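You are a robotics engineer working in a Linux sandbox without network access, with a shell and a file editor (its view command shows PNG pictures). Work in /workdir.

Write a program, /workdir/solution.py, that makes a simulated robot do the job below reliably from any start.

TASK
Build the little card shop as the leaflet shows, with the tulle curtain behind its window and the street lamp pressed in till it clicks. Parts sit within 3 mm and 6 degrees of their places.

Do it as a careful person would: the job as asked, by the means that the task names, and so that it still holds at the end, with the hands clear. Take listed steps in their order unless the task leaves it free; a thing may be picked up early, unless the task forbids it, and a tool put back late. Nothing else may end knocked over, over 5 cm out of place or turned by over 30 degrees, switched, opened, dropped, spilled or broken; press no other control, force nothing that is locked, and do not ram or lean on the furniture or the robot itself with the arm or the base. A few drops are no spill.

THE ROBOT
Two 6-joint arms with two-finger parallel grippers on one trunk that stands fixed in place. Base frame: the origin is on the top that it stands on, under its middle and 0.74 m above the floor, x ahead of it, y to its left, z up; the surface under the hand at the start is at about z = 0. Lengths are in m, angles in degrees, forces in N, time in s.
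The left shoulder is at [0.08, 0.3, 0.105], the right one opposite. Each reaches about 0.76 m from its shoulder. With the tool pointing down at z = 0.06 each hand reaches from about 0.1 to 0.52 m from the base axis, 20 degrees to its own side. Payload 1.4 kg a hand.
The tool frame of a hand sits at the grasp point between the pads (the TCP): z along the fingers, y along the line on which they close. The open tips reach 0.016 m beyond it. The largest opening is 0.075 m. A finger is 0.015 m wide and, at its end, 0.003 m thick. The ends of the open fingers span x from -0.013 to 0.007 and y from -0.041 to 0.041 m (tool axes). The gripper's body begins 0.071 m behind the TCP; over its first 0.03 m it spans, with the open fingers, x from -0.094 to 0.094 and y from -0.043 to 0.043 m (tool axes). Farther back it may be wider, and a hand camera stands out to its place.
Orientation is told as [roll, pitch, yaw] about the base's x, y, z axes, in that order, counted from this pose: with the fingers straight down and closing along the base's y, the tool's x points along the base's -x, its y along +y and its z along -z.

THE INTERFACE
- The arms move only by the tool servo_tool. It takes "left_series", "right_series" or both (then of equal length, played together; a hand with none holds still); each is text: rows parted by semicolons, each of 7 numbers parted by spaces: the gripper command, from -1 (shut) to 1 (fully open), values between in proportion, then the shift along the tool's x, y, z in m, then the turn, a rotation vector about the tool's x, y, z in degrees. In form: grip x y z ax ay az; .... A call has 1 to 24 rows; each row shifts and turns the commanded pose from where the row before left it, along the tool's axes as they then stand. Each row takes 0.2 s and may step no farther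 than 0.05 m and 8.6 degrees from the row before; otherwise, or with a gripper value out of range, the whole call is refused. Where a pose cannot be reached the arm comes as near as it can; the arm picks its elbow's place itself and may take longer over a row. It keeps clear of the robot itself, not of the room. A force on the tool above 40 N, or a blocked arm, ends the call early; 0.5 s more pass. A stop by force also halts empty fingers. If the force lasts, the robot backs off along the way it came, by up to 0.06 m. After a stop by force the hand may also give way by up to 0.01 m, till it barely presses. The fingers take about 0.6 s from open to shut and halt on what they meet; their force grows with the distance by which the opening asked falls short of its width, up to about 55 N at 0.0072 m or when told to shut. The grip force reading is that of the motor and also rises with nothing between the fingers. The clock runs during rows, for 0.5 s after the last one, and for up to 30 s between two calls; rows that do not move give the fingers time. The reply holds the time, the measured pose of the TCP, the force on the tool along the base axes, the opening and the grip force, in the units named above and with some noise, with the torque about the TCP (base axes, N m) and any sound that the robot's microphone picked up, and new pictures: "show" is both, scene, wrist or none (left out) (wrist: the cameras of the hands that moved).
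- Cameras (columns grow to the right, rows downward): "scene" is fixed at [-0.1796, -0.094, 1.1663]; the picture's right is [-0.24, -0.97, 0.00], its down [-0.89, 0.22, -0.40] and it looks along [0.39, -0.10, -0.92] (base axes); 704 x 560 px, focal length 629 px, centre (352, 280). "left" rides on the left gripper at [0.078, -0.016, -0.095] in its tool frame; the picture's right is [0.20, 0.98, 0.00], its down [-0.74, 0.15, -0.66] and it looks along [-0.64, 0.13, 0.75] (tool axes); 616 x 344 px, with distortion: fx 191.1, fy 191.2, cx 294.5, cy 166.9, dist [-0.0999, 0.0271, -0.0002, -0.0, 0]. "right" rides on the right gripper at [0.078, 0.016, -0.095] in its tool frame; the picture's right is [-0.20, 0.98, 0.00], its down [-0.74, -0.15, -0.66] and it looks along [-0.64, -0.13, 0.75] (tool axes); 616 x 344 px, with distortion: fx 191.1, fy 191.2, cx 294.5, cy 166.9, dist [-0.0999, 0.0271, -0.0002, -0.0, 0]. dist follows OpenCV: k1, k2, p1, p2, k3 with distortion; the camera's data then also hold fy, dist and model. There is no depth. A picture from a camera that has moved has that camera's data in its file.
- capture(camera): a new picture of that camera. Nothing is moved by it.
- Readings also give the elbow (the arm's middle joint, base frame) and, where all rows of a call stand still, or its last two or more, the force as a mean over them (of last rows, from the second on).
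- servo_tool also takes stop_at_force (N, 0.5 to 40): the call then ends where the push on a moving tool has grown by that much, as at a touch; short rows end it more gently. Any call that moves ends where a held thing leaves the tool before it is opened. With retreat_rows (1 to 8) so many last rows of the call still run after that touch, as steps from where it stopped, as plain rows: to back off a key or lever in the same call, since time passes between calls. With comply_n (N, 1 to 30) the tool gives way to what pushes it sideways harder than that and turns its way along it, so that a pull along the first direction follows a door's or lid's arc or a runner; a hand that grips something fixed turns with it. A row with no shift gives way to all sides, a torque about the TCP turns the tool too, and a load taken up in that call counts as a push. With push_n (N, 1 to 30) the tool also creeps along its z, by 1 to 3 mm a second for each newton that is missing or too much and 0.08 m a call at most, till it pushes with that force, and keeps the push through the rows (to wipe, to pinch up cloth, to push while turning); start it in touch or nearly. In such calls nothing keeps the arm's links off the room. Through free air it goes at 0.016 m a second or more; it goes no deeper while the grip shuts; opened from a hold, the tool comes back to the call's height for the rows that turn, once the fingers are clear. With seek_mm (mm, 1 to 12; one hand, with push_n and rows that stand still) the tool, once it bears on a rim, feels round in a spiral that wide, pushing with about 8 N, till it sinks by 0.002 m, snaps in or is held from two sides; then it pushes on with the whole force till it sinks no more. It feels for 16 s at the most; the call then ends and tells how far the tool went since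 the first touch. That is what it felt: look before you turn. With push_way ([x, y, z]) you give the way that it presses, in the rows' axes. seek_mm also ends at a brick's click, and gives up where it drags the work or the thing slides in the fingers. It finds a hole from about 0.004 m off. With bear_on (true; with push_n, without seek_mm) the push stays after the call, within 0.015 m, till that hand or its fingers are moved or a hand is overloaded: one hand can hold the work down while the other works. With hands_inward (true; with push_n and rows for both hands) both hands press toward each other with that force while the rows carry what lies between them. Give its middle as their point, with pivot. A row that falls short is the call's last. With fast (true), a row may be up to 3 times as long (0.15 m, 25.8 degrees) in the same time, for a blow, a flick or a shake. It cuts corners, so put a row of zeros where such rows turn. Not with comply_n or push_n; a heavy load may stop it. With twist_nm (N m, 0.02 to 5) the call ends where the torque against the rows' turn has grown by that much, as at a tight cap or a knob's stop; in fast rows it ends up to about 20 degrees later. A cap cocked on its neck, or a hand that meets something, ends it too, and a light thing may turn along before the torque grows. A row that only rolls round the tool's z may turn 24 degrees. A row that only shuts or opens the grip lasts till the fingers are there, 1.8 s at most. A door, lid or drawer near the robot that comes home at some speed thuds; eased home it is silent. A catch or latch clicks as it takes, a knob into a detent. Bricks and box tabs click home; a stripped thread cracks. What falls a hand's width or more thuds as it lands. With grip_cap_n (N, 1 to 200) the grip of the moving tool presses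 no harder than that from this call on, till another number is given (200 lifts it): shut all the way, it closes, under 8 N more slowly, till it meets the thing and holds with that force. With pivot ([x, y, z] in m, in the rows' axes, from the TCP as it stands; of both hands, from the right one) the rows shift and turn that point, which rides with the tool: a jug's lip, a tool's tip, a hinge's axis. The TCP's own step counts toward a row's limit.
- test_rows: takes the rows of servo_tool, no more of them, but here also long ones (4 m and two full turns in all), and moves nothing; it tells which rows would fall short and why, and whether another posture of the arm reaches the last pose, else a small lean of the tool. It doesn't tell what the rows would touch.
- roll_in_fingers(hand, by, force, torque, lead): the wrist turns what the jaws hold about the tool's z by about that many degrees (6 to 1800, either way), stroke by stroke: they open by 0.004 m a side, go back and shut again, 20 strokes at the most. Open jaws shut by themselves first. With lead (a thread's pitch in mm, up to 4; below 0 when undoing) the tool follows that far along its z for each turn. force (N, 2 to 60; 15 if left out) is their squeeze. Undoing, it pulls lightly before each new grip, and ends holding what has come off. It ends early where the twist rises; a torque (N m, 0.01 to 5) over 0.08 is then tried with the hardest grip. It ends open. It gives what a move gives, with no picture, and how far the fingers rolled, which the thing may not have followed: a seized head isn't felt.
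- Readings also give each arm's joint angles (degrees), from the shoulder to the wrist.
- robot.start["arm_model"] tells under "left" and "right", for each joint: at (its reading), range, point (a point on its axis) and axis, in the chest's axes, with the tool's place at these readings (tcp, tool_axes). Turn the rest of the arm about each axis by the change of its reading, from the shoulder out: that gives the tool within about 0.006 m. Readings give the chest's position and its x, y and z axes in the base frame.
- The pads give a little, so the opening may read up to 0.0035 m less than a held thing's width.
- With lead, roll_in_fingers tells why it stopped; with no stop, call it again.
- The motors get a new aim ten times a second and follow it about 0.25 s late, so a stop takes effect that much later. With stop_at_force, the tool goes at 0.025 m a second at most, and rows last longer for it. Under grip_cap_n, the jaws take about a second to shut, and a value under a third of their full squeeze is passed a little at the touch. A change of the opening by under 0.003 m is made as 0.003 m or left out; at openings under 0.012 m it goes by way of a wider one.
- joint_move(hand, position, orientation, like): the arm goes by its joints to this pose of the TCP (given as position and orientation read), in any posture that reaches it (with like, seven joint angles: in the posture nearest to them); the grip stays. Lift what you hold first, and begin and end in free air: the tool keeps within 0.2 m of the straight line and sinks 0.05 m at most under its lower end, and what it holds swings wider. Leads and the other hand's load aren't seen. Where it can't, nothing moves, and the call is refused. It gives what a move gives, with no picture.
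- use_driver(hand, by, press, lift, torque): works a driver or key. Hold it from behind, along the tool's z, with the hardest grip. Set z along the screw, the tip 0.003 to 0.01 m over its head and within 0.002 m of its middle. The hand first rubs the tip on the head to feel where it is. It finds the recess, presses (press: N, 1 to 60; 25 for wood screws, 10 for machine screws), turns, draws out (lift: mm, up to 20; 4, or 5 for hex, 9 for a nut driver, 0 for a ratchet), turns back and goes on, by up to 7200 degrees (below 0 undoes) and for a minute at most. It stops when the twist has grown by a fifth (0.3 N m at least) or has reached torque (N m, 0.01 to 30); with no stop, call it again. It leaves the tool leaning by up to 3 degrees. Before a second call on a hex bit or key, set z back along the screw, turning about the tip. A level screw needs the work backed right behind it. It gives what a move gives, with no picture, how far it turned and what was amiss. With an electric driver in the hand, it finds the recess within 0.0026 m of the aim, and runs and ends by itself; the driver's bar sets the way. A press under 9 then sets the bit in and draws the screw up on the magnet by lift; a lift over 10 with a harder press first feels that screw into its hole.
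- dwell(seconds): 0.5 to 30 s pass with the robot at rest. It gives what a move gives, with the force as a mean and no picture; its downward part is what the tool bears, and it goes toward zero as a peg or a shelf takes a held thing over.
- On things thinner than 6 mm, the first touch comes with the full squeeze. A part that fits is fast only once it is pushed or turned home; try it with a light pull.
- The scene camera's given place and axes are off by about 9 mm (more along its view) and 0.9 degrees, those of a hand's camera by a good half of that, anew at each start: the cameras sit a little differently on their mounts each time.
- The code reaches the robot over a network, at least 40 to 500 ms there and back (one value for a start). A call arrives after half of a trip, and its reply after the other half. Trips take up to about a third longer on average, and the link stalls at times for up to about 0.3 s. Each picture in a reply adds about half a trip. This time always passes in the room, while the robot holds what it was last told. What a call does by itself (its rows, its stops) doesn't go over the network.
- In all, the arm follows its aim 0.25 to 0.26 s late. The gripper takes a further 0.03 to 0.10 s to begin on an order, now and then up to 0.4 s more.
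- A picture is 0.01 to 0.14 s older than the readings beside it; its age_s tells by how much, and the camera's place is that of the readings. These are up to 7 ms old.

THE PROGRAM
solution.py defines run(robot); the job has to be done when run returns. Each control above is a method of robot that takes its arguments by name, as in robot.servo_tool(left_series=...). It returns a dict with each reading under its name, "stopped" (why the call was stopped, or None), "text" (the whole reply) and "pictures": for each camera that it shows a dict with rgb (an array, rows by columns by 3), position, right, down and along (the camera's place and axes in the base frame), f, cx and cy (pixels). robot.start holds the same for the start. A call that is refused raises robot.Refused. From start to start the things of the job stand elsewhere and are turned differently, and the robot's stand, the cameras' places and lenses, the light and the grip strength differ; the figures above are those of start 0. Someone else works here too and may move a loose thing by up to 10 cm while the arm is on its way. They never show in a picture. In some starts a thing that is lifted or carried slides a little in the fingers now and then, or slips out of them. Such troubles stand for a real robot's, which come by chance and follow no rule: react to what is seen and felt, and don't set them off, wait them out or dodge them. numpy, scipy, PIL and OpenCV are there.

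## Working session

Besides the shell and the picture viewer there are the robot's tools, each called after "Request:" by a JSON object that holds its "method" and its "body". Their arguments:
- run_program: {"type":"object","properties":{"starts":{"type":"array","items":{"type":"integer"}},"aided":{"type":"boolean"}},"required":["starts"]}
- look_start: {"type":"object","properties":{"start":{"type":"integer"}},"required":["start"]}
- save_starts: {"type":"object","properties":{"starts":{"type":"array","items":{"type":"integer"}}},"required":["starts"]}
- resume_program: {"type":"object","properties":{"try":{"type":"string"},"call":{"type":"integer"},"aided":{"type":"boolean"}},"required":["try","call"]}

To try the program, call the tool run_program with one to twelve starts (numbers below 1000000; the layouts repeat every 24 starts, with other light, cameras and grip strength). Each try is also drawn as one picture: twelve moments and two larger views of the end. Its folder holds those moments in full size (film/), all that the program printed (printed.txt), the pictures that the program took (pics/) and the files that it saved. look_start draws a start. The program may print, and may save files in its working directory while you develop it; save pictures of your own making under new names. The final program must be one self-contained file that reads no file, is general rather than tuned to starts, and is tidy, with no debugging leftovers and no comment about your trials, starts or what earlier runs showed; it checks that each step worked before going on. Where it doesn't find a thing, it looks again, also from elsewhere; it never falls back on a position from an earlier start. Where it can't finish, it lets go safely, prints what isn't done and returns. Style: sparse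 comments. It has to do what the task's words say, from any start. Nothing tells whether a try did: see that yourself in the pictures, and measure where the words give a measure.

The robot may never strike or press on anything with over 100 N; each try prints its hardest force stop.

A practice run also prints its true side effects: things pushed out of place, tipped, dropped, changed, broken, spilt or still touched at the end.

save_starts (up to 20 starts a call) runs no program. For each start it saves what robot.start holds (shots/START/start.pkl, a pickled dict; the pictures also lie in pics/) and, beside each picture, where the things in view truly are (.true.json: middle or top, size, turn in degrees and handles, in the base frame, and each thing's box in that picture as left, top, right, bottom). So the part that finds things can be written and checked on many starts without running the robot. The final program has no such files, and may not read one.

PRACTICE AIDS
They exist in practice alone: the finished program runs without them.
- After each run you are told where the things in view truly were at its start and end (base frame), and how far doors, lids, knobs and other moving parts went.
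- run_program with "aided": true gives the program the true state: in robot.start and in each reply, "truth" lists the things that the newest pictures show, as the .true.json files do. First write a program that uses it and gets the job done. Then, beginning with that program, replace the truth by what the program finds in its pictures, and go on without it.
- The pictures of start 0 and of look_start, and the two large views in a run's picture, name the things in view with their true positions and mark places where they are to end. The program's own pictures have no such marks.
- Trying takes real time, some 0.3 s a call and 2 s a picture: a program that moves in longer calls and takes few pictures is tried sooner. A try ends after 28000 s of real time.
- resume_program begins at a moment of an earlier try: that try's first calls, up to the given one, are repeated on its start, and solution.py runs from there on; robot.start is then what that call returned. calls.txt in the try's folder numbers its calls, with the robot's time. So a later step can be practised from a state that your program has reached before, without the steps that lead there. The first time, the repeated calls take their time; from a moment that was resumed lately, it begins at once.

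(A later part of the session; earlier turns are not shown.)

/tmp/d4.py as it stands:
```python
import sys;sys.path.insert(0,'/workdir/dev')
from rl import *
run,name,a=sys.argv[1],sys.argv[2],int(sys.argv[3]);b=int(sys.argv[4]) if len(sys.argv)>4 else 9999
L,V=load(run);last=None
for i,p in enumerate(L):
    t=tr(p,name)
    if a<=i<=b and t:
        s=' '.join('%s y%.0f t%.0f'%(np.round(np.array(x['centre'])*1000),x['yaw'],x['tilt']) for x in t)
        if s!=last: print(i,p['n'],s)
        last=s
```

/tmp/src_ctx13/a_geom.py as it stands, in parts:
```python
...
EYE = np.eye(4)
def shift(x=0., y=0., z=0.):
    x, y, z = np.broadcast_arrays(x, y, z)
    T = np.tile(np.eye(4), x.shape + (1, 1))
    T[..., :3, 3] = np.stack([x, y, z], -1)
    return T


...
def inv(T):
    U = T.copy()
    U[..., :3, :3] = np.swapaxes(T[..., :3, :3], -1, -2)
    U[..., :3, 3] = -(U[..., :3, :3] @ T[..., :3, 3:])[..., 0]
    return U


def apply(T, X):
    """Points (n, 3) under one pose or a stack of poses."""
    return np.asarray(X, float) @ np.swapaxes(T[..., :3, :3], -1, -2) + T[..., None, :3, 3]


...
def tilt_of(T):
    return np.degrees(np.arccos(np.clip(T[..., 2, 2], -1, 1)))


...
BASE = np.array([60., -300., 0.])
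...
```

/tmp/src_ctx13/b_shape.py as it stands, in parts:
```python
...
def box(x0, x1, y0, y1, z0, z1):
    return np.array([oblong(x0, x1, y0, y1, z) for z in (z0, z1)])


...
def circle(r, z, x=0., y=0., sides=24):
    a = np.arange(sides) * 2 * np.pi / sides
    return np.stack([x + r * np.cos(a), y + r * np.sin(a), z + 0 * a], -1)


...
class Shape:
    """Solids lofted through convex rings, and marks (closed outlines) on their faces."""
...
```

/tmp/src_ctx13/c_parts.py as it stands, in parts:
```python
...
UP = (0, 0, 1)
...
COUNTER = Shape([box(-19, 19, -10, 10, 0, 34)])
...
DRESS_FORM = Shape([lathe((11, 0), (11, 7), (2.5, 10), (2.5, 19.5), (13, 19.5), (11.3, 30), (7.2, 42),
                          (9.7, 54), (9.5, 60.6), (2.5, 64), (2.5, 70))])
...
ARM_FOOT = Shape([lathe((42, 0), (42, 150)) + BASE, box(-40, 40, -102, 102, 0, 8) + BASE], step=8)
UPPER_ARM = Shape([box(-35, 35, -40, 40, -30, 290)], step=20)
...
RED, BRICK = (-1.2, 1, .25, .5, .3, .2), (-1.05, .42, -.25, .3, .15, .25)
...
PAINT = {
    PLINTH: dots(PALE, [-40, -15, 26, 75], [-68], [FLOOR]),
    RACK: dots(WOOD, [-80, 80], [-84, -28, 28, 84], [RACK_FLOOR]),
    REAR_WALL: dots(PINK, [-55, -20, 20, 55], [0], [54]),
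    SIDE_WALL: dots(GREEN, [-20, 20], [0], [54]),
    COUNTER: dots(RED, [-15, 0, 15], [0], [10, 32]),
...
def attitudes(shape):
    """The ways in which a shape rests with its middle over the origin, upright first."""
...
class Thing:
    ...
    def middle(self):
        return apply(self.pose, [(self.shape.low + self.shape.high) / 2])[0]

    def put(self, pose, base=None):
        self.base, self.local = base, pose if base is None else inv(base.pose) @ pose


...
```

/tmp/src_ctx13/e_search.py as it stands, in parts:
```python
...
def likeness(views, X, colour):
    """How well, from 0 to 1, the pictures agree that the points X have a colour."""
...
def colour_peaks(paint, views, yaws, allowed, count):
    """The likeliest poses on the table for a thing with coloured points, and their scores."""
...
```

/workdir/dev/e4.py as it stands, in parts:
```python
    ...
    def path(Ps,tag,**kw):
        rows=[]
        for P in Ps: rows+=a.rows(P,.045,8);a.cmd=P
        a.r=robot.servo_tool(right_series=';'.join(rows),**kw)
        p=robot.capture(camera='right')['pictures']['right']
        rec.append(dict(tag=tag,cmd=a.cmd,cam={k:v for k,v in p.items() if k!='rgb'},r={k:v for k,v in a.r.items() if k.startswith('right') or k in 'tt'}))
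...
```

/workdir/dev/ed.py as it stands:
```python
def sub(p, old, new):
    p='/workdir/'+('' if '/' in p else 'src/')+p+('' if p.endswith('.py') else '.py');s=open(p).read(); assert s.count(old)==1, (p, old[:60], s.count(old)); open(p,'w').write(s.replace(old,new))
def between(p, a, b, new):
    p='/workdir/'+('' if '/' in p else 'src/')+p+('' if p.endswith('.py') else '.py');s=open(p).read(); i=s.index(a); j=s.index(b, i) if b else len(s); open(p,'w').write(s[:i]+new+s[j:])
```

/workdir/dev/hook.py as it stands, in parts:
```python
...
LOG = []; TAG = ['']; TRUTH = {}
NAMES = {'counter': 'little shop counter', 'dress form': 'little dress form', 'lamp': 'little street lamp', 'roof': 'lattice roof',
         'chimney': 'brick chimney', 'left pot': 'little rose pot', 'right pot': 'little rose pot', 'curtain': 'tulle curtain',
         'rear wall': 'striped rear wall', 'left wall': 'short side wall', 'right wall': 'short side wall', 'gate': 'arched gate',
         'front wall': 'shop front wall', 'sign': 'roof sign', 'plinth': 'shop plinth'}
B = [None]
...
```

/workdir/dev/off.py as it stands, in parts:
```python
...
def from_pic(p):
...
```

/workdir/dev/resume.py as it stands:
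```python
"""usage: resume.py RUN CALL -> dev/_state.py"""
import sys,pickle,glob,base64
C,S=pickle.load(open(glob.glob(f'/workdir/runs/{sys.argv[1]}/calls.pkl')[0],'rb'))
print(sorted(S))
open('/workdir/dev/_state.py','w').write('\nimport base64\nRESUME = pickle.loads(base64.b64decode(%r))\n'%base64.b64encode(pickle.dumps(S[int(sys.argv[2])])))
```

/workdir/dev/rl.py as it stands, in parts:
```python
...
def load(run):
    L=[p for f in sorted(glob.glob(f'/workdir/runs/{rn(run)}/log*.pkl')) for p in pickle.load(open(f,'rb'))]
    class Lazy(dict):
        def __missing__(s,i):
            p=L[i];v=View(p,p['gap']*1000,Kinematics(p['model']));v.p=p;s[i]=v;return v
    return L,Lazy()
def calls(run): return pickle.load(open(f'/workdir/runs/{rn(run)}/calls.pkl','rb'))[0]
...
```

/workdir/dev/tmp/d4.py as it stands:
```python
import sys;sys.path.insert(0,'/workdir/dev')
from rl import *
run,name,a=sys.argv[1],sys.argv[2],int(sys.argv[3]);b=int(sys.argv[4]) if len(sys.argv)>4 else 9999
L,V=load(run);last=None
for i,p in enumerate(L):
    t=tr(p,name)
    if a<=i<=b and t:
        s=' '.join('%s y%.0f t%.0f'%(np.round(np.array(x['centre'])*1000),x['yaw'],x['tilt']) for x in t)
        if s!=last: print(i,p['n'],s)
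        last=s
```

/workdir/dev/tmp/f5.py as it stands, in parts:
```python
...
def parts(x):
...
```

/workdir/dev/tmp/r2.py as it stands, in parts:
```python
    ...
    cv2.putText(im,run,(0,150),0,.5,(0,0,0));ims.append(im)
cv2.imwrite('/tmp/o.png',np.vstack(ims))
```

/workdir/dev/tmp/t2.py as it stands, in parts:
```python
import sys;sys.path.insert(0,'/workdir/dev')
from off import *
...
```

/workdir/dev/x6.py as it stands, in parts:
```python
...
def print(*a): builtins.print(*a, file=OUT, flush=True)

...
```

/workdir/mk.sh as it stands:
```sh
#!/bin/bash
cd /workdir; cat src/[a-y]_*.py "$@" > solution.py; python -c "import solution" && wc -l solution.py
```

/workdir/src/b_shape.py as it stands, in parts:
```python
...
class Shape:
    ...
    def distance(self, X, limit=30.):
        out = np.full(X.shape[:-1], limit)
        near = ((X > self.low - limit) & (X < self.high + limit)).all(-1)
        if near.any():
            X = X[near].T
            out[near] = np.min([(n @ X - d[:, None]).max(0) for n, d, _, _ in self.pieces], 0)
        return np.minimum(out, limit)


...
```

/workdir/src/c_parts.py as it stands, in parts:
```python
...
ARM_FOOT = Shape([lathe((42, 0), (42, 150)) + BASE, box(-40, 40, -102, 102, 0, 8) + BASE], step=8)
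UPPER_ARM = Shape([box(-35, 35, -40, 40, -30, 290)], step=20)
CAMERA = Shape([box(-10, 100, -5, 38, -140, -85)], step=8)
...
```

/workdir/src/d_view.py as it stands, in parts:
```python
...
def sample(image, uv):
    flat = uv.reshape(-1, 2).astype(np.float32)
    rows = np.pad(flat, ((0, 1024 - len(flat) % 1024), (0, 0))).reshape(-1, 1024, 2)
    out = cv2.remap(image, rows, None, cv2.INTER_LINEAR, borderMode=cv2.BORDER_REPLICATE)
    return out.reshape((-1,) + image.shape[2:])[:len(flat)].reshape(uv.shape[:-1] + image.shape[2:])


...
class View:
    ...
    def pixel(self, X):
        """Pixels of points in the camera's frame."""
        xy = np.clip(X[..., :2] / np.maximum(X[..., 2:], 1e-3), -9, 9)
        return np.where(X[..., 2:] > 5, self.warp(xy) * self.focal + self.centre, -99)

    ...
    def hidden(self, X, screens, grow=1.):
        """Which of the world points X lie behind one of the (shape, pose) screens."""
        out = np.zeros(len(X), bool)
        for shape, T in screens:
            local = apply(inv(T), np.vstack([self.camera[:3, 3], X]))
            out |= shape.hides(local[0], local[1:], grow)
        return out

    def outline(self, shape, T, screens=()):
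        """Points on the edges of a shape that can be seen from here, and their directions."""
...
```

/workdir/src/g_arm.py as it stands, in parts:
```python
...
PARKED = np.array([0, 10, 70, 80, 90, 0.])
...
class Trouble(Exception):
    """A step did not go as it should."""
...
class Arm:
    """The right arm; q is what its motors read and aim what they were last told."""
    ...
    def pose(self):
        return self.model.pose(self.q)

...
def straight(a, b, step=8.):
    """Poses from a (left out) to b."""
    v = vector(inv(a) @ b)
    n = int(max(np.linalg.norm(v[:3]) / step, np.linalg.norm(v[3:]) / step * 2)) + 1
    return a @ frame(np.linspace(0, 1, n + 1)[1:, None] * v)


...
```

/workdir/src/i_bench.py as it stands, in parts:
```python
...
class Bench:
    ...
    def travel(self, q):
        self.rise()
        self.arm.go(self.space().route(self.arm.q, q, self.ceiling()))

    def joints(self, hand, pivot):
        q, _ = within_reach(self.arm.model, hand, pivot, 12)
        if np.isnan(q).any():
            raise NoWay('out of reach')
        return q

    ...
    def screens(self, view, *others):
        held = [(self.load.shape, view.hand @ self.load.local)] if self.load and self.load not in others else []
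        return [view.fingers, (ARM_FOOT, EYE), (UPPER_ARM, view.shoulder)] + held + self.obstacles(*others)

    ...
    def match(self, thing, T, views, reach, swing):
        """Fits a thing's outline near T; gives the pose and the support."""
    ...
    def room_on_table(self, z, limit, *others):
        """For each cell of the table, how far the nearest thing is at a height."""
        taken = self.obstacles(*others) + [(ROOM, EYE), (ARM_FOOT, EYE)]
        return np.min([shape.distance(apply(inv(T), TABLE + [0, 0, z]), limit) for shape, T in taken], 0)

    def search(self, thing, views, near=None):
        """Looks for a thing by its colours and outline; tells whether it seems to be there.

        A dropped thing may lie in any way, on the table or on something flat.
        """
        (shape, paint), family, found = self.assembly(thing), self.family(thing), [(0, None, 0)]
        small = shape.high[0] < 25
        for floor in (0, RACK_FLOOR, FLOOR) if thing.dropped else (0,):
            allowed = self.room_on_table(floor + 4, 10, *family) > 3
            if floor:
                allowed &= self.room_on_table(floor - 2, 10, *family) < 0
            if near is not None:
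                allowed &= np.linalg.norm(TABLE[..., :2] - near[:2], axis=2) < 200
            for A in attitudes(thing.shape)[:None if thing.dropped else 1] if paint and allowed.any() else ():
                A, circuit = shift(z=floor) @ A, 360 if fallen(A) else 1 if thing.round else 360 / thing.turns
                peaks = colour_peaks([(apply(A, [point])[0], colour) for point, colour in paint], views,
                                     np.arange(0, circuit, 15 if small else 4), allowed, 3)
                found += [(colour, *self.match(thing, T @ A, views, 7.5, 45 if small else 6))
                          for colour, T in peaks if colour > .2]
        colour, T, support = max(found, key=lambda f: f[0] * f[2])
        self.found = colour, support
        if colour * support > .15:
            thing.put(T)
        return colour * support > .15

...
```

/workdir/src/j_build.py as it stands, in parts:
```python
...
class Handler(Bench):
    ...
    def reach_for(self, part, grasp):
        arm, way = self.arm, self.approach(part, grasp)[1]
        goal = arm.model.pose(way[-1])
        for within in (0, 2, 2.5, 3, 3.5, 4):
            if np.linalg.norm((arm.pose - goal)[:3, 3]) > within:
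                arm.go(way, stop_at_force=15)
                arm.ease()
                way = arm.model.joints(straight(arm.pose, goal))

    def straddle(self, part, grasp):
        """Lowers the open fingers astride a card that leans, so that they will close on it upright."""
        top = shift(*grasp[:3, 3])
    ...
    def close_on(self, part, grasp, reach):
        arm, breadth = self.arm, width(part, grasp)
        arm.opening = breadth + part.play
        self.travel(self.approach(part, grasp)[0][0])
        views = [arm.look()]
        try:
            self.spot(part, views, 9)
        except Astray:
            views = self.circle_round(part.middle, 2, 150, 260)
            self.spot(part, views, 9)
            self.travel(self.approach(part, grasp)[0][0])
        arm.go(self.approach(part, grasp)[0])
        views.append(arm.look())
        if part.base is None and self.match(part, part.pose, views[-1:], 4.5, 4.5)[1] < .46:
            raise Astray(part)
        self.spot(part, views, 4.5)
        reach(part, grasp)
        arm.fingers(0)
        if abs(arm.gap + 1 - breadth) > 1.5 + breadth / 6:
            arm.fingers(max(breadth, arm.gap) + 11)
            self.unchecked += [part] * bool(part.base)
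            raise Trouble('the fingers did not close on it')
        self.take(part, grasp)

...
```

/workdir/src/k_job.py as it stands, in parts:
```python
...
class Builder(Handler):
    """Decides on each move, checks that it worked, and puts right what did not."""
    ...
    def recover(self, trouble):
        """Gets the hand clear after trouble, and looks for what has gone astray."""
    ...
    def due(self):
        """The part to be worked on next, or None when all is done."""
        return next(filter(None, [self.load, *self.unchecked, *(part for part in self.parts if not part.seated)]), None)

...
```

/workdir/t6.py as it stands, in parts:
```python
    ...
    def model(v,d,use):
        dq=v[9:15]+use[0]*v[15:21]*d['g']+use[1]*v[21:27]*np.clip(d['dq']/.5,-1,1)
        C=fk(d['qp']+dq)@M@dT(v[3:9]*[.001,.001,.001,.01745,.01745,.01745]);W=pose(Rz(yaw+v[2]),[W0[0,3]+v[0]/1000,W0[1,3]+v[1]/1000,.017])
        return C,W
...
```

```bash
cd /workdir && python dev/tmp/d4.py 50_50 'dress form' 0; sed -n '29,75p' runs/050_start50/dev.txt | cut -c1-200 | head -40; echo; sed -n '19,60p' runs/050_start51/dev.txt | cut -c1-120 | head -22;  python dev/tmp/d4.py 50_51 counter 38 | tail -3
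```

```text
0 4 [ 130. -270.   35.] y1 t0
119 648 [ 115. -260.   35.] y5 t30
 examine counter 0.73 [-0.1  0.7 -0.1 -0.2 -0.3  0.1] TRUE [  0.59   0.18   0.   180.  ] tilt 0 pic 47 1
== dress form cost 6.0 tilt 10 [ 1.91  0.   66.83] to [ 138. -684.    0.] pic 47 call 131
   locate dress form 47 0.00 [ 118.81 -273.93    0.39    0.  ]
   locate dress form 49 0.51 [ 118.52 -273.51    0.34    0.  ]
Trouble with the dress form: the dress form is not where it was.
 recover 143 51
   search dress form 0.74 0.60 tilt 0
   locate dress form 56 0.54 [ 118.44 -273.32    0.13   -0.  ]
== dress form cost 10.1 tilt 10 [ 1.91  0.   66.83] to [ 138. -684.    0.] pic 57 call 187
   locate dress form 57 0.00 [ 118.44 -273.32    0.13   -0.  ]
   locate dress form 59 0.56 [ 118.23 -273.1     0.39   -0.  ]
Trouble with the dress form: the dress form is not where it was.
 recover 198 61
   search dress form 0.77 0.49 tilt 0
   locate dress form 66 0.63 [ 118.97 -274.      0.22   -0.  ]
== dress form cost 14.0 tilt 10 [ 1.91  0.   66.83] to [ 138. -684.    0.] pic 67 call 267
   locate dress form 67 0.00 [ 118.97 -274.      0.22   -0.  ]
   locate dress form 69 0.52 [ 118.52 -273.64    0.12   -0.  ]
Trouble with the dress form: the dress form is not where it was.
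 recover 278 71
   search dress form 0.75 0.56 tilt 0
   locate dress form 76 0.49 [ 118.54 -273.48    0.21    0.  ]
== dress form cost 18.1 tilt 10 [ 1.91  0.   66.83] to [ 138. -684.    0.] pic 77 call 349
   locate dress form 77 0.00 [ 118.54 -273.48    0.21    0.  ]
   locate dress form 79 0.59 [ 119.18 -273.96    0.25    0.  ]
Trouble with the dress form: the dress form is not where it was.
 recover 360 81
   search dress form 0.71 0.57 tilt 0
   locate dress form 86 0.56 [ 118.2  -273.45    0.23   -0.  ]
== dress form cost 22.2 tilt 10 [ 1.91  0.   66.83] to [ 138. -684.    0.] pic 87 call 432
   locate dress form 87 0.00 [ 118.2  -273.45    0.23   -0.  ]
   locate dress form 89 0.58 [ 119.17 -273.81    0.2    -0.  ]
Trouble with the dress form: the dress form is not where it was.
 recover 443 91
   search dress form 0.71 0.51 tilt 0
   locate dress form 96 0.00 [  21.65 -290.43   -0.      0.  ]
   search dress form 0.74 0.60 tilt 1
   locate dress form 104 0.58 [ 119.09 -273.27    1.41    0.  ]
== dress form cost 25.9 tilt 10 [ 1.91  0.   66.83] to [ 138. -684.    0.] pic 105 call 538
   locate dress form 105 0.00 [ 119.09 -273.27    1.41    0.  ]

== counter cost 2.4 tilt -30 [ 7.  0. 31.] to [-34.  34.  16.] pic 39 call 96
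   locate counter 39 0.77 [ 311.95 -670.83   -0.05  155.81]
   locate counter 40 0.79 [ 311.95 -670.59   -0.05  155.79]
   take [-0.29  0.5  -1.49  0.46  0.12  0.03] [-0.29  0.5  -1.49  0.46  0.12  0.03]
   gap 19.0 force 54 call 110
   plinth [ 190.92 -492.67    0.18  175.57] [ 62.   324.35  96.94  57.     5.  ]
   !! call 113 stopped in row 8 (right hand): the held thing left the tool; the commanded pose is now the measured one [
Trouble with the counter: stopped in row 8 (right hand): the held thing left the tool; the commanded pose is now the mea
 recover 113 44
   search counter 0.00 0.00 tilt 0
   search counter 0.00 0.00 tilt 0
   search counter 0.00 0.00 tilt 0
   search counter 0.00 0.00 tilt 0
Trouble with the counter: the counter is nowhere to be seen.
 recover 180 72
   search counter 0.00 0.00 tilt 0
   search counter 0.00 0.00 tilt 0
   search counter 0.21 0.51 tilt 0
   search counter 0.00 0.00 tilt 0
Trouble with the counter: the counter is nowhere to be seen.
 recover 239 100
   search counter 0.00 0.00 tilt 0
42 110 [ 321. -667.  138.] y-24 t0
43 112 [ 230. -527.  136.] y-4 t1
44 119 [ 237. -508.   26.] y2 t90
```

```bash
cd /workdir && cat > dev/tmp/v5.py <<'E'
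import sys;sys.path.insert(0,'/workdir/dev')
from rl import *
ims=[]
for a in sys.argv[1:]:
    if '_' in a: L,V=load(a)
    else:
        im=np.ascontiguousarray(V[int(a)].rgb[...,::-1].astype(np.uint8));cv2.putText(im,a,(5,20),0,.6,(0,255,255),2);ims.append(im)
ims+=[ims[0]*0]*(-len(ims)%3)
cv2.imwrite('/tmp/o.png',np.vstack([np.hstack(ims[i:i+3]) for i in range(0,len(ims),3)]))
E
python dev/tmp/v5.py 50_50 47 49 50 50_51 44 45 46; sed -n '69,95p' runs/050_start50/dev.txt | cut -c1-260
```

```text
   locate dress form 107 0.57 [ 118.56 -273.82    0.51   -0.  ]
Trouble with the dress form: the dress form is not where it was.
 recover 549 109
   search dress form 0.75 0.59 tilt 0
   locate dress form 116 0.59 [ 118.92 -273.77    0.67    0.  ]
== dress form cost 27.0 tilt 10 [ 1.85 -0.49 66.83] to [ 138. -684.    0.] pic 117 call 625
   locate dress form 117 0.79 [ 116.74 -273.9     0.66   -0.  ]
   locate dress form 118 0.82 [ 116.9  -273.98    0.67    0.  ]
   !! call 631 None ["right hand out of reach, approached as far as the arm can: row 3 (row 3: the arm would meet the robot's body; short by 0.014 m and 1.0 degrees)"]
   !! call 633 None ["right hand out of reach, approached as far as the arm can: row 1 (row 1: the arm would meet the robot's body; short by 0.007 m and 0.0 degrees)"]
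   !! call 635 None ["right hand out of reach, approached as far as the arm can: row 1 (row 1: the arm would meet the robot's body; short by 0.008 m and 1.0 degrees)"]
   !! call 637 None ["right hand out of reach, approached as far as the arm can: row 1 (row 1: the arm would meet the robot's body; short by 0.008 m and 1.0 degrees)"]
   !! call 639 None ["right hand out of reach, approached as far as the arm can: row 1 (row 1: the arm would meet the robot's body; short by 0.008 m and 1.0 degrees)"]
   !! call 641 None ["right hand out of reach, approached as far as the arm can: row 1 (row 1: the arm would meet the robot's body; short by 0.008 m and 1.0 degrees)"]
Trouble with the dress form: the fingers did not close on it.
Stopping: the dress form could not be set in.
Not done: dress form, curtain, rear wall, left wall, right wall, gate, front wall, left pot, right pot, lamp, roof, chimney, sign.
t 1492.1 MB 376 cpu 621
```

View /tmp/o.png

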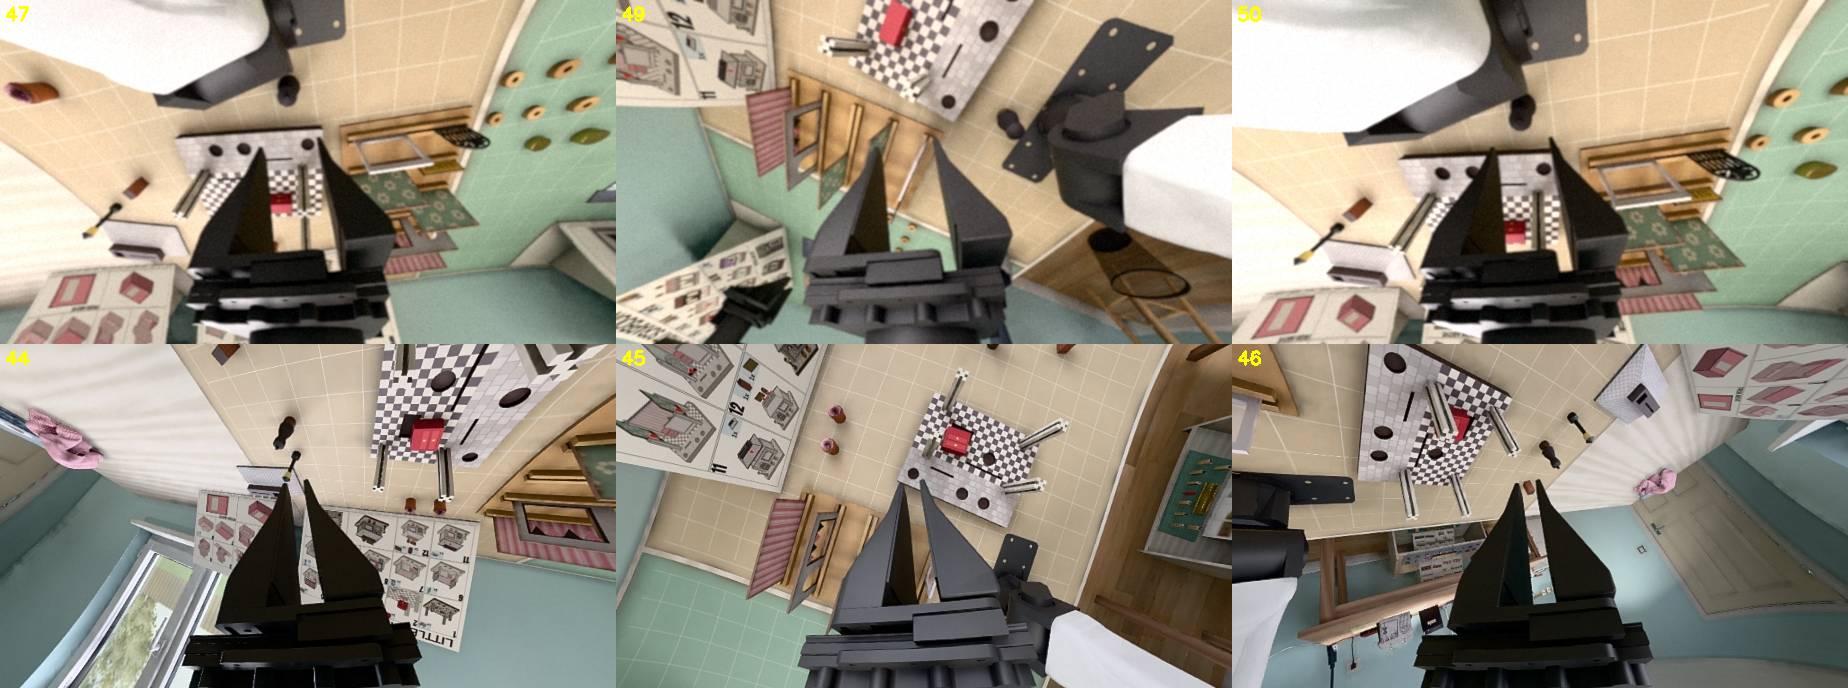

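```bash
cd /workdir && python - <<'E'
import sys;sys.path.insert(0,'/workdir/dev')
from off import *
np.set_printoptions(precision=2,suppress=True,linewidth=200)
L,V=load('50_51');b=from_pic(L[47]);c=b.by['counter'];c.dropped=True
views=[V[i] for i in range(44,48)]
X=np.array([[228,-508,26.],[215,-508,26],[240,-515,26]])
print(likeness(views,X,RED))
for v in views: print(sample(v.tints,v.pixel(apply(inv(v.camera),X))).tolist().__repr__()[:0],sample(v.tints,v.pixel(apply(inv(v.camera),X))).ravel(), sample(v.rgb,v.pixel(apply(inv(v.camera),X)))[1])
L,V=load('50_50')
for i in (47,50,117,118):
    v=V[i];T=v.p['things']['dress form'][0];X=apply(T,v.outline(DRESS_FORM,T)[0])
    print(i,v.q,v.hidden(X,[(ARM_FOOT,EYE)]).mean(),v.hidden(X,[(UPPER_ARM,v.shoulder)]).mean(),(inv(v.shoulder)@v.camera)[:3,3],v.camera[:3,3]-BASE)
b=from_pic(L[119]);print(b.arm.q,b.arm.gap)
try: b.travel(PARKED)
except Exception as e: print(repr(e))
for c in calls('50_50')[-22:]: print(c['n'],c['kind'],c.get('q'),c['force'],round(c['gap']*1000))
E
```

```text
[0.42 0.38 0.72]
 [-0.67  0.72  0.24 -2.93  2.13  0.72 -0.91  0.87  0.29] [87.59  0.69  9.26]
 [-0.94  0.84  0.23 -1.    0.9   0.3  -0.91  0.84  0.28] [178.21  60.5   72.38]
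 [-0.05 -0.05  0.09 -0.53 -0.05  0.09 -1.07  0.93  0.34] [103.89  99.95  94.38]
 [-0.6   0.69  0.23 -0.91  0.81  0.29 -0.78  0.78  0.29] [175.5   66.77  78.09]
47 [  9.64 -24.86 122.92  86.57  86.48   9.91] 0.0 0.9757281553398058 [ 63.94  40.9  124.34] [ 14.72  43.89 240.52]
50 [ 10.04 -22.9  131.17  80.26  86.68  10.57] 0.0 1.0 [48.06 42.03 96.52] [ 15.6   45.39 208.44]
117 [  2.3  -25.81 123.65  86.78  85.58  17.7 ] 0.0 0.9099099099099099 [ 68.03  57.54 121.87] [ 22.04  57.75 240.33]
118 [  3.54 -22.16 130.52  79.83  85.88  19.43] 0.0 0.8565022421524664 [57.46 60.54 92.77] [ 31.05  62.04 208.7 ]
[ 0.19 10.37 69.52 79.8  90.13  0.08] 30.0
AttributeError("'Fake' object has no attribute 'Refused'")
568 servo_tool [ -4.27 -33.23 117.45  80.53  77.88 -96.07] [0.2, 1.7, -2.7] 39
570 servo_tool [  49.16  -25.46  120.     78.84   84.32 -103.75] [0.0, -0.8, 0.2] 39
626 servo_tool None [1.7, 0.6, 2.4] 39
627 servo_tool [  2.39 -25.8  123.6   86.77  85.59  17.75] [1.9, -0.8, 1.3] 39
629 servo_tool [  3.39 -22.25 130.58  79.86  85.84  19.29] [0.8, 0.6, 1.6] 39
631 servo_tool [  5.19 -23.92 136.41  76.61  86.35  21.11] [2.0, 0.5, 1.5] 39
632 servo_tool [  5.17 -23.96 136.41  76.62  86.26  21.09] [0.9, -0.2, 1.1] 39
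633 servo_tool [  5.38 -24.   136.69  76.49  86.3   21.19] [-0.1, -0.3, 0.9] 39
634 servo_tool [  5.38 -24.   136.69  76.49  86.3   21.19] [1.5, -0.3, 0.0] 39
635 servo_tool [  5.38 -24.   136.69  76.49  86.3   21.19] [1.5, 0.2, 0.9] 39
636 servo_tool [  5.38 -24.   136.69  76.49  86.3   21.19] [1.1, 0.2, 0.9] 39
637 servo_tool [  5.38 -24.   136.69  76.49  86.3   21.19] [1.6, 0.4, 0.0] 39
638 servo_tool [  5.38 -24.   136.69  76.49  86.3   21.19] [0.9, -0.4, 0.7] 39
639 servo_tool [  5.38 -24.   136.69  76.49  86.3   21.19] [1.4, -0.4, 0.7] 39
640 servo_tool [  5.38 -24.   136.69  76.49  86.3   21.19] [1.2, -0.4, 0.6] 39
641 servo_tool [  5.38 -24.   136.69  76.49  86.3   21.19] [1.2, -0.5, 0.3] 39
642 servo_tool [  5.38 -24.   136.69  76.49  86.3   21.19] [1.5, -1.2, 0.8] 39
643 servo_tool [  5.12 -24.43 136.5   76.84  86.13  20.95] [0.9, 1.0, 0.7] 0
644 servo_tool [  5.15 -24.45 136.78  76.49  86.16  20.99] [-0.7, 1.0, 0.3] 30
645 servo_tool [  4.18 -26.31 123.91  86.4   86.09  20.04] [-0.6, 0.5, -1.9] 30
646 joint_move None [-0.8, -0.7, -0.8] 30
647 servo_tool [ 0.19 10.37 69.52 79.8  90.13  0.08] [0.1, -0.1, -0.9] 30
```

```bash
cd /workdir && python - <<'E'
import sys;sys.path.insert(0,'/workdir/dev')
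from off import *
np.set_printoptions(precision=2,suppress=True,linewidth=200)
L,V=load('50_51');b=from_pic(L[47]);c=b.by['counter'];c.dropped=True;c.put(c.pose)
views=[V[i] for i in range(44,48)]
print(c.pose[:3,3],b.search(c,views,c.pose[:3,3]),b.found)
al=(b.room_on_table(20,10,c)>3)&(b.room_on_table(14,10,c)<0)
print(al.sum())
for A in attitudes(COUNTER):
    A=shift(z=16)@A
    pk=colour_peaks([(apply(A,[p])[0],col) for p,col in PAINT[COUNTER]],views,np.arange(0,360,15),al,3)
    print([(round(float(s),2),T[:2,3]) for s,T in pk], b.match(c,pk[0][1]@A,views,7.5,45)[1])
v=views[1];T=pk[0][1]@A;X=apply(T,v.outline(COUNTER,T)[0]);print(len(X),[v.hidden(X,[s]).mean().round(2).item() for s in b.screens(v,c)])
E
```

```text
[ 222.93 -529.34   -0.  ] False (0, 0)
275
[(0.12, array([ 177., -426.])), (0.11, array([ 147., -429.])), (0.1, array([ 207., -420.]))] 0.36562025515941937
[(0.12, array([ 180., -426.])), (0.11, array([ 159., -411.])), (0.11, array([ 204., -417.]))] 0.2790795891895338
[(0.11, array([ 177., -423.])), (0.11, array([ 147., -420.])), (0.11, array([ 204., -417.]))] 0.27186266170395823
[(0.12, array([ 165., -429.])), (0.11, array([ 192., -423.])), (0.1, array([ 144., -414.]))] 0.362902330739546
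189 [0.0, 0.0, 0.0, 0.23, 0.0, 0.0, 0.0, 0.0, 0.0, 0.0, 0.0, 0.0, 0.0, 0.0, 0.0, 0.0, 0.0, 0.0]
```

```bash
cd /workdir && python - <<'E'
import sys;sys.path.insert(0,'/workdir/dev')
from off import *
L,V=load('50_50');ims=[]
U=Shape([box(-26,26,-26,26,40,290)],step=3)
for i in (47,50,117,118,49,48):
    v=V[i];im=np.ascontiguousarray(v.rgb[...,::-1].astype(np.uint8))
    for S,T,col in ((U,v.shoulder,(0,255,0)),(ARM_FOOT,EYE,(0,0,255))):
        for u in v.pixel(apply(inv(v.camera)@T,v.outline(S,T)[0])): cv2.circle(im,tuple(u.astype(int).tolist()),1,col,-1)
    ims.append(im)
cv2.imwrite('/tmp/o.png',np.vstack([np.hstack(ims[:3]),np.hstack(ims[3:])]))
E
```

```text
(no output)
```

View /tmp/o.png

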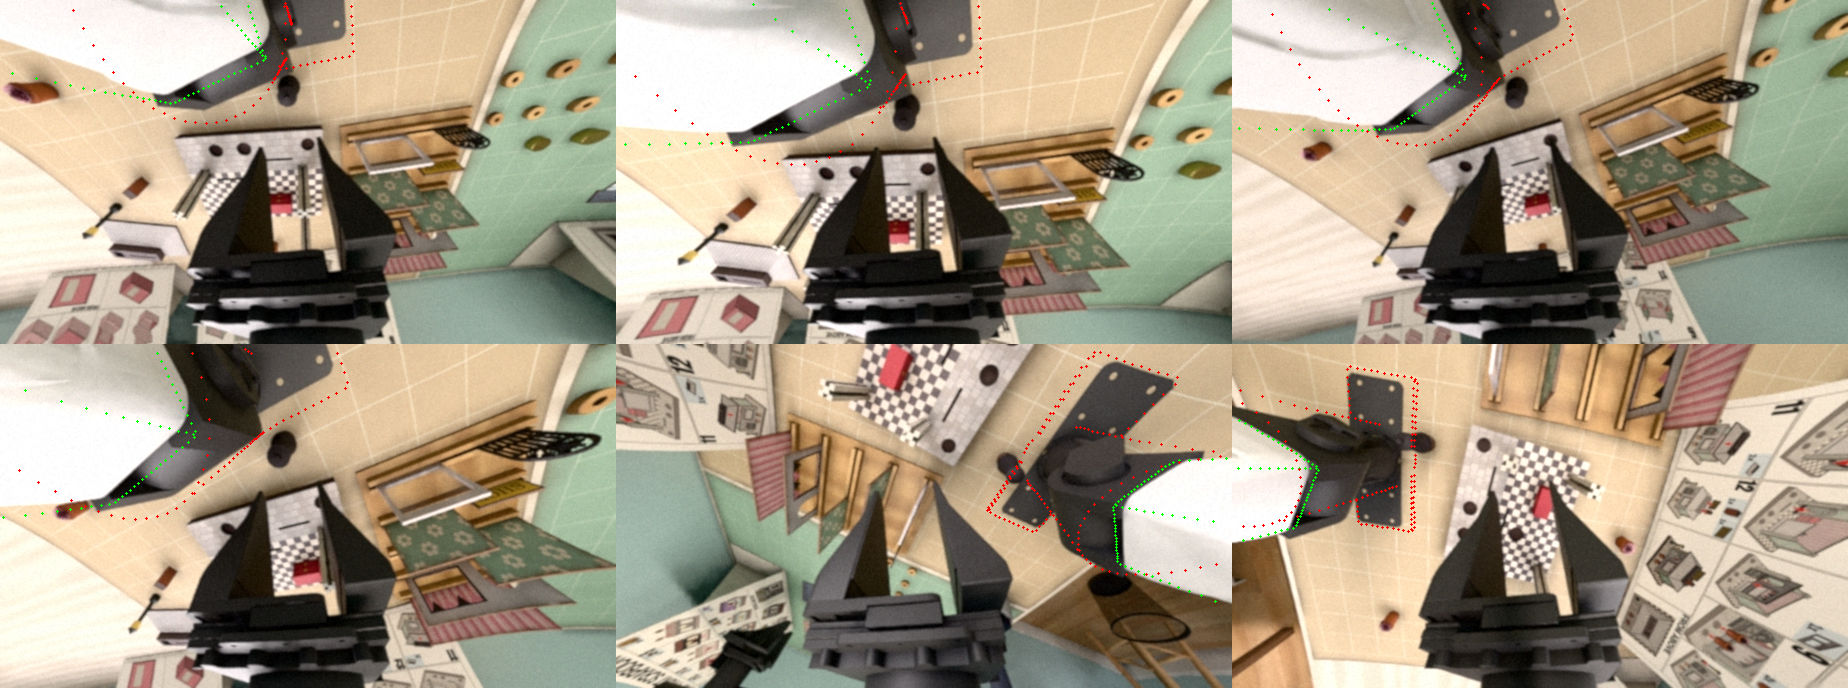

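```bash
cd /workdir/dev && cat > /tmp/e.py <<'E'
from ed import *
sub('c_parts','box(-35, 35, -40, 40, -30, 290)','box(-26, 26, -26, 26, 40, 290)')
sub('b_shape','out = np.full(X.shape[:-1], limit)','out = np.full(X.shape[:-1], limit, float)')
sub('i_bench','self.room_on_table(floor + 4, 10, *family) > 3','self.room_on_table(floor + 6, 10, *family) > 3')
sub('j_build','''        if part.base is None and self.match(part, part.pose, views[-1:], 4.5, 4.5)[1] < .46:
''','''        in_sight = len(views[-1].outline(part.shape, part.pose, self.screens(views[-1], part))[0]) > 30
        if part.base is None and in_sight and self.match(part, part.pose, views[-1:], 4.5, 4.5)[1] < .44:
''')
sub('j_build','''                way = arm.model.joints(straight(arm.pose, goal))
''','''                way = arm.model.joints(straight(arm.pose, goal))
        if np.linalg.norm((arm.pose - goal)[:3, 3]) > 7:
            raise Trouble('the hand did not get to it')
''')
E
PYTHONPATH=. python /tmp/e.py; cd ..; python dev/resume.py 050_start50 129; ./mk.sh dev/hook.py dev/_state.py dev/x6.py
```

```text
[97, 109, 126, 127, 160, 214, 295, 380, 479, 571]
2198 solution.pyTraceback (most recent call last):
  File "/workdir/dev/resume.py", line 5, in <module>
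    open('/workdir/dev/_state.py','w').write('\nimport base64\nRESUME = pickle.loads(base64.b64decode(%r))\n'%base64.b64encode(pickle.dumps(S[int(sys.argv[2])])))
                                                                                                                                            ~^^^^^^^^^^^^^^^^^^
KeyError: 129
```

```bash
cd /workdir; python dev/resume.py 050_start50 127; ./mk.sh dev/hook.py dev/_state.py dev/x6.py
```

```text
[97, 109, 126, 127, 160, 214, 295, 380, 479, 571]
2201 solution.py
```

Request:
{"method": "resume_program", "body": {"try": "050_start50", "call": 127, "aided": true}}

```text
start 50: the program ran to its end; ended at 1357 s after 602 calls; force stops 0; side effects: none; picture: runs/051_start50/film.png
truly, at the start (base frame, m): shop plinth middle [0.256, -0.348, 0.051], turned -97.0 degrees; striped rear wall middle [0.438, -0.128, 0.048], turned -90.0 degrees; short side wall middle [0.27, -0.168, 0.048], turned -90.0 degrees; short side wall middle [0.326, -0.088, 0.048], turned -90.0 degrees; shop front wall middle [0.382, -0.128, 0.048], turned -90.0 degrees; tulle curtain middle [0.214, -0.168, 0.045], turned -90.0 degrees; arched gate middle [0.212, -0.078, 0.04], turned -90.0 degrees; little dress form middle [0.13, -0.27, 0.035], turned 1.0 degrees; little shop counter middle [0.402, -0.458, 0.017], turned 118.0 degrees; little rose pot middle [0.44, -0.37, 0.016], turned 174.0 degrees; little rose pot middle [0.073, -0.577, 0.016], turned 152.0 degrees; lattice roof middle [0.381, -0.652, 0.023], turned -106.0 degrees; roof sign middle [0.268, -0.083, 0.024], turned -90.0 degrees; brick chimney middle [0.233, -0.552, 0.017], turned 106.0 degrees; little street lamp middle [0.277, -0.646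, 0.038], turned 87.0 degrees; blue house page middle [0.37, 0.295, 0.005], turned -92.0 degrees
truly, at the end (base frame, m): shop plinth middle [0.256, -0.348, 0.051], turned -97.0 degrees; shop front wall middle [0.234, -0.345, 0.058], turned -97.0 degrees; little rose pot middle [0.193, -0.386, 0.024], turned 123.0 degrees; lattice roof middle [0.276, -0.35, 0.118], turned -98.0 degrees; roof sign middle [0.278, -0.335, 0.149], turned 81.0 degrees; brick chimney middle [0.271, -0.385, 0.148], turned 82.0 degrees; blue house page middle [0.37, 0.295, 0.005], turned -92.0 degrees; shop-front cover middle [0.218, 0.25, 0.006], turned -88.0 degrees; scrapbook leaflet middle [0.579, 0.43, 0.133], turned -90.0 degrees; card shop leaflet middle [0.581, -0.356, 0.133], turned -87.0 degrees; brass thumb nut middle [0.27, 0.13, 0.006], turned 90.0 degrees; back cover middle [0.23, 0.43, 0.035], turned -90.0 degrees; wooden spacer bead middle [0.218, 0.14, 0.005], turned 90.0 degrees; brass thumb nut middle [0.27, 0.074, 0.006], turned 90.0 degrees; slotted panel stand middle [0.324, -0.128, 0.009], turned -90.0 degrees; wooden spacer bead middle [0.218, 0.092, 0.005], turned 90.0 degrees
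```

```bash
cd /workdir; python dev/sum.py 51; head -12 runs/051*/dev.txt | cut -c1-200
```

```text
start50 !the arm would meet the | The shop is built. | t 1356.4 MB 297 cpu 59
== dress form cost 6.0 tilt 10 [ 1.91  0.   66.83] to [ 138. -684.    0.] pic 0 call 131
   locate dress form 0 0.59 [ 117.51 -273.49    0.4     0.  ]
   locate dress form 1 0.54 [ 117.69 -273.72    0.44    0.  ]
   !! call 137 None ["right hand out of reach, approached as far as the arm can: row 3 (row 3: the arm would meet the robot's body; short by 0.004 m and 0.0 degrees)"]
   !! call 139 None ["right hand out of reach, approached as far as the arm can: row 1 (row 1: the arm would meet the robot's body; short by 0.004 m and 0.0 degrees)"]
   !! call 141 None ["right hand out of reach, approached as far as the arm can: row 1 (row 1: the arm would meet the robot's body; short by 0.005 m and 0.0 degrees)"]
   !! call 143 None ["right hand out of reach, approached as far as the arm can: row 1 (row 1: the arm would meet the robot's body; short by 0.005 m and 0.0 degrees)"]
   take [1.23 0.05 2.77 0.58 0.43 0.01] [1.94 0.   2.77 0.   0.14 0.  ]
   gap 17.5 force 54 call 150
   lower -3 [ 1.19 -2.6  -0.76 -0.24  0.05 -0.09] F [-0.3, 0.3, 2.3]
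== dress form cost 0.0 tilt -0 [ 0.  0. 54.] to [26. 14. 16.] pic 6 call 160
   locate dress form 6 0.68 [ 139.42 -685.5    -0.     26.48]
```

```bash
cd /workdir; cat > dev/x7.py <<'E'

# drop injection
DROP = {'counter', 'dress form', 'left pot', 'right pot', 'lamp', 'roof', 'chimney'}
ARMED = [None]; PHASE = ['']; RNG = [None]
def phase(name, label, cls=Builder):
    f = getattr(cls, name)
    def g(self, *a, **k):
        if RNG[0] is None: RNG[0] = np.random.default_rng(int(abs(self.arm.q.sum()) * 1000))
        if name == 'lift' and self.load.name in DROP:
            DROP.discard(self.load.name); ARMED[0] = RNG[0].choice(['lift', 'lift', 'line_up']), 0
            ARMED[0] = [ARMED[0][0], 1 if ARMED[0][0] == 'lift' else int(RNG[0].random() < .4)]
        PHASE[0] = label
        try: return f(self, *a, **k)
        finally: PHASE[0] = ''
    setattr(cls, name, g)
phase('lift', 'lift'); phase('line_up', 'line_up')
_send3 = Arm.send
def _send4(self, path, **o):
    path = np.reshape(path, (-1, 6))
    if ARMED[0] and ARMED[0][0] == PHASE[0] and (len(path) > 2 or PHASE[0] == 'lift'):
        ARMED[0][1] -= 1
        if ARMED[0][1] < 0:
            ARMED[0] = None; k = int(RNG[0].integers(len(path) // 3, len(path)))
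            _send3(self, path[:k + 1]); b = B[0]
            print('DROP', b.load.name, PHASE[0], b.load.pose[:3, 3].round(0))
            self.opening = self.gap + 6; _send3(self, self.aim); self.opening = 0; _send3(self, self.aim)
            raise Trouble('dropped')
    return _send3(self, path, **o)
Arm.send = _send4
_work = Builder.work
def _work2(self, due):
    for _ in range(6):
        try: return _work(self, due)
        except Trouble as t:
            part = due(); print('GIVE UP', t)
            if self.load or part.name == 'roof': raise
            self.missing, self.unchecked = [], []; self.parts.remove(part); self.recover(None)
Builder.work = _work2
_find = Builder.find
def _find2(self, thing):
    try: _find(self, thing)
    finally:
        if thing.name in NAMES and TRUTH.get(NAMES[thing.name]):
            t = min((t for _, t in TRUTH[NAMES[thing.name]]), key=lambda t: np.linalg.norm(np.array(t['centre']) * 1000 - thing.middle))
            c = apply(self.plinth.pose @ inv(TRUTH['shop plinth'][0][0]), [np.array(t['centre']) * 1000])[0]
            print('FOUND off %.0f z %.0f/%.0f tilt %.0f/%d pic %d' % (np.linalg.norm(c - thing.middle), thing.middle[2], c[2], tilt_of(thing.pose), t['tilt'], len(LOG)))
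Builder.find = _find2
E
./mk.sh dev/hook.py dev/x6.py dev/x7.py
```

```text
2245 solution.py
```

Request:
{"method": "run_program", "body": {"starts": [52,53,54], "aided": true}}

```text
start 52: the program ran to its end; ended at 2593 s after 1331 calls; force stops 0; side effects: none; picture: runs/052_start52/film.png
truly, at the start (base frame, m): shop plinth middle [0.337, -0.335, 0.051], turned 175.0 degrees; striped rear wall middle [0.41, -0.138, 0.048], turned -95.0 degrees; short side wall middle [0.239, -0.164, 0.048], turned -95.0 degrees; short side wall middle [0.301, -0.089, 0.048], turned -95.0 degrees; shop front wall middle [0.354, -0.133, 0.048], turned -95.0 degrees; tulle curtain middle [0.183, -0.159, 0.045], turned -95.0 degrees; arched gate middle [0.189, -0.069, 0.04], turned -95.0 degrees; little dress form middle [0.095, -0.414, 0.035], turned 62.0 degrees; little shop counter middle [0.26, -0.564, 0.017], turned -137.0 degrees; little rose pot middle [0.145, -0.435, 0.016], turned -12.0 degrees; little rose pot middle [0.057, -0.574, 0.016], turned -46.0 degrees; lattice roof middle [0.374, -0.565, 0.023], turned 82.0 degrees; roof sign middle [0.245, -0.079, 0.024], turned -95.0 degrees; brick chimney middle [0.195, -0.534, 0.017], turned 122.0 degrees; little street lamp middle [0.194, -0.576, 0.038], turned 107.0 degrees; blue house page middle [0.37, 0.295, 0.005], turned -92.0 degrees
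truly, at the end (base frame, m): shop plinth middle [0.335, -0.336, 0.051], turned 175.0 degrees; striped rear wall middle [0.33, -0.397, 0.058], turned 175.0 degrees; short side wall middle [0.261, -0.35, 0.058], turned 85.0 degrees; short side wall middle [0.405, -0.362, 0.058], turned -95.0 degrees; shop front wall middle [0.337, -0.314, 0.058], turned 175.0 degrees; arched gate middle [0.376, -0.301, 0.042], turned 175.0 degrees; little dress form middle [0.308, -0.348, 0.043], turned 87.0 degrees; little shop counter middle [0.366, -0.373, 0.025], turned 175.0 degrees; little rose pot middle [0.334, -0.278, 0.024], turned 121.0 degrees; little rose pot middle [0.293, -0.275, 0.024], turned 126.0 degrees; lattice roof middle [0.37, -0.459, 0.083], turned 136.0 degrees; roof sign middle [0.245, -0.079, 0.024], turned -95.0 degrees; brick chimney middle [0.195, -0.534, 0.017], turned 122.0 degrees; little street lamp middle [0.42, -0.283, 0.046], turned -110.0 degrees; blue house page middle [0.37, 0.295, 0.005], turned -92.0 degrees; shop-front cover middle [0.218, 0.25, 0.006], turned -88.0 degrees

start 53: the program ran to its end; ended at 2283 s after 1331 calls; force stops 0; side effects: none; picture: runs/052_start53/film.png
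truly, at the start (base frame, m): shop plinth middle [0.273, -0.293, 0.051], turned -85.0 degrees; striped rear wall middle [0.441, -0.077, 0.048], turned -92.0 degrees; short side wall middle [0.272, -0.111, 0.048], turned -92.0 degrees; short side wall middle [0.331, -0.033, 0.048], turned -92.0 degrees; shop front wall middle [0.385, -0.075, 0.048], turned -92.0 degrees; tulle curtain middle [0.216, -0.11, 0.045], turned -92.0 degrees; arched gate middle [0.218, -0.02, 0.04], turned -92.0 degrees; little dress form middle [0.436, -0.237, 0.035], turned 81.0 degrees; little shop counter middle [0.036, -0.523, 0.017], turned 68.0 degrees; little rose pot middle [0.155, -0.595, 0.016], turned 168.0 degrees; little rose pot middle [0.155, -0.358, 0.016], turned -4.0 degrees; lattice roof middle [0.374, -0.571, 0.023], turned -94.0 degrees; roof sign middle [0.273, -0.026, 0.024], turned -92.0 degrees; brick chimney middle [0.444, -0.319, 0.017], turned -46.0 degrees; little street lamp middle [0.271, -0.547, 0.038], turned 110.0 degrees; blue house page middle [0.37, 0.345, 0.005], turned -92.0 degrees
truly, at the end (base frame, m): shop plinth middle [0.273, -0.293, 0.051], turned -86.0 degrees; striped rear wall middle [0.335, -0.289, 0.058], turned 94.0 degrees; shop front wall middle [0.252, -0.295, 0.058], turned -86.0 degrees; arched gate middle [0.232, -0.258, 0.042], turned 95.0 degrees; lattice roof middle [0.293, -0.292, 0.118], turned -87.0 degrees; roof sign middle [0.292, -0.275, 0.149], turned -88.0 degrees; blue house page middle [0.37, 0.345, 0.005], turned -92.0 degrees; brass thumb nut middle [0.27, 0.18, 0.006], turned 90.0 degrees; shop-front cover middle [0.218, 0.3, 0.006], turned -88.0 degrees; card shop leaflet middle [0.585, -0.297, 0.133],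 turned -93.0 degrees; wooden spacer bead middle [0.218, 0.19, 0.005], turned 90.0 degrees; brass thumb nut middle [0.27, 0.124, 0.006], turned 90.0 degrees; scrapbook leaflet middle [0.579, 0.48, 0.133], turned -90.0 degrees; wooden spacer bead middle [0.218, 0.142, 0.005], turned 90.0 degrees; back cover middle [0.23, 0.48, 0.035], turned -90.0 degrees; wooden spacer bead middle [0.168, 0.19, 0.005], turned 90.0 degrees

start 54: the program ran to its end; ended at 3543 s after 1755 calls; force stops 0; side effects: none; picture: runs/052_start54/film.png
truly, at the start (base frame, m): shop plinth middle [0.285, -0.32, 0.051], turned -90.0 degrees; striped rear wall middle [0.414, -0.07, 0.048], turned -86.0 degrees; short side wall middle [0.249, -0.122, 0.048], turned -86.0 degrees; short side wall middle [0.299, -0.038, 0.048], turned -86.0 degrees; shop front wall middle [0.358, -0.074, 0.048], turned -86.0 degrees; tulle curtain middle [0.193, -0.125, 0.045], turned -86.0 degrees; arched gate middle [0.185, -0.036, 0.04], turned -86.0 degrees; little dress form middle [0.417, -0.288, 0.035], turned 30.0 degrees; little shop counter middle [0.154, -0.274, 0.017], turned 148.0 degrees; little rose pot middle [0.344, -0.517, 0.016], turned 39.0 degrees; little rose pot middle [0.286, -0.51, 0.016], turned -66.0 degrees; lattice roof middle [0.382, -0.674, 0.023], turned 83.0 degrees; roof sign middle [0.242, -0.037, 0.024], turned -86.0 degrees; brick chimney middle [0.136, -0.518, 0.017], turned 112.0 degrees; little street lamp middle [0.246, -0.641, 0.038], turned 111.0 degrees; blue house page middle [0.37, 0.345, 0.005], turned -92.0 degrees
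truly, at the end (base frame, m): shop plinth middle [0.285, -0.32, 0.051], turned -90.0 degrees; shop front wall middle [0.263, -0.32, 0.058], turned -90.0 degrees; arched gate middle [0.246, -0.282, 0.042], turned 91.0 degrees; little shop counter middle [0.168, -0.249, 0.01], turned 155.0 degrees; little rose pot middle [0.221, -0.324, 0.025], turned -119.0 degrees; little rose pot middle [0.225, -0.371, 0.026], turned -77.0 degrees; lattice roof middle [0.305, -0.321, 0.118], turned -89.0 degrees; roof sign middle [0.305, -0.305, 0.149], turned 91.0 degrees; brick chimney middle [0.306, -0.356, 0.148], turned -89.0 degrees; blue house page middle [0.37, 0.345, 0.005], turned -92.0 degrees; brass thumb nut middle [0.27, 0.18, 0.006], turned 90.0 degrees; shop-front cover middle [0.218, 0.3, 0.006], turned -88.0 degrees; card shop leaflet middle [0.57, -0.248, 0.133], turned -88.0 degrees; wooden spacer bead middle [0.218, 0.19, 0.005], turned 90.0 degrees; brass thumb nut middle [0.27, 0.124, 0.006], turned 90.0 degrees; scrapbook leaflet middle [0.579, 0.48, 0.133], turned -90.0 degrees
```

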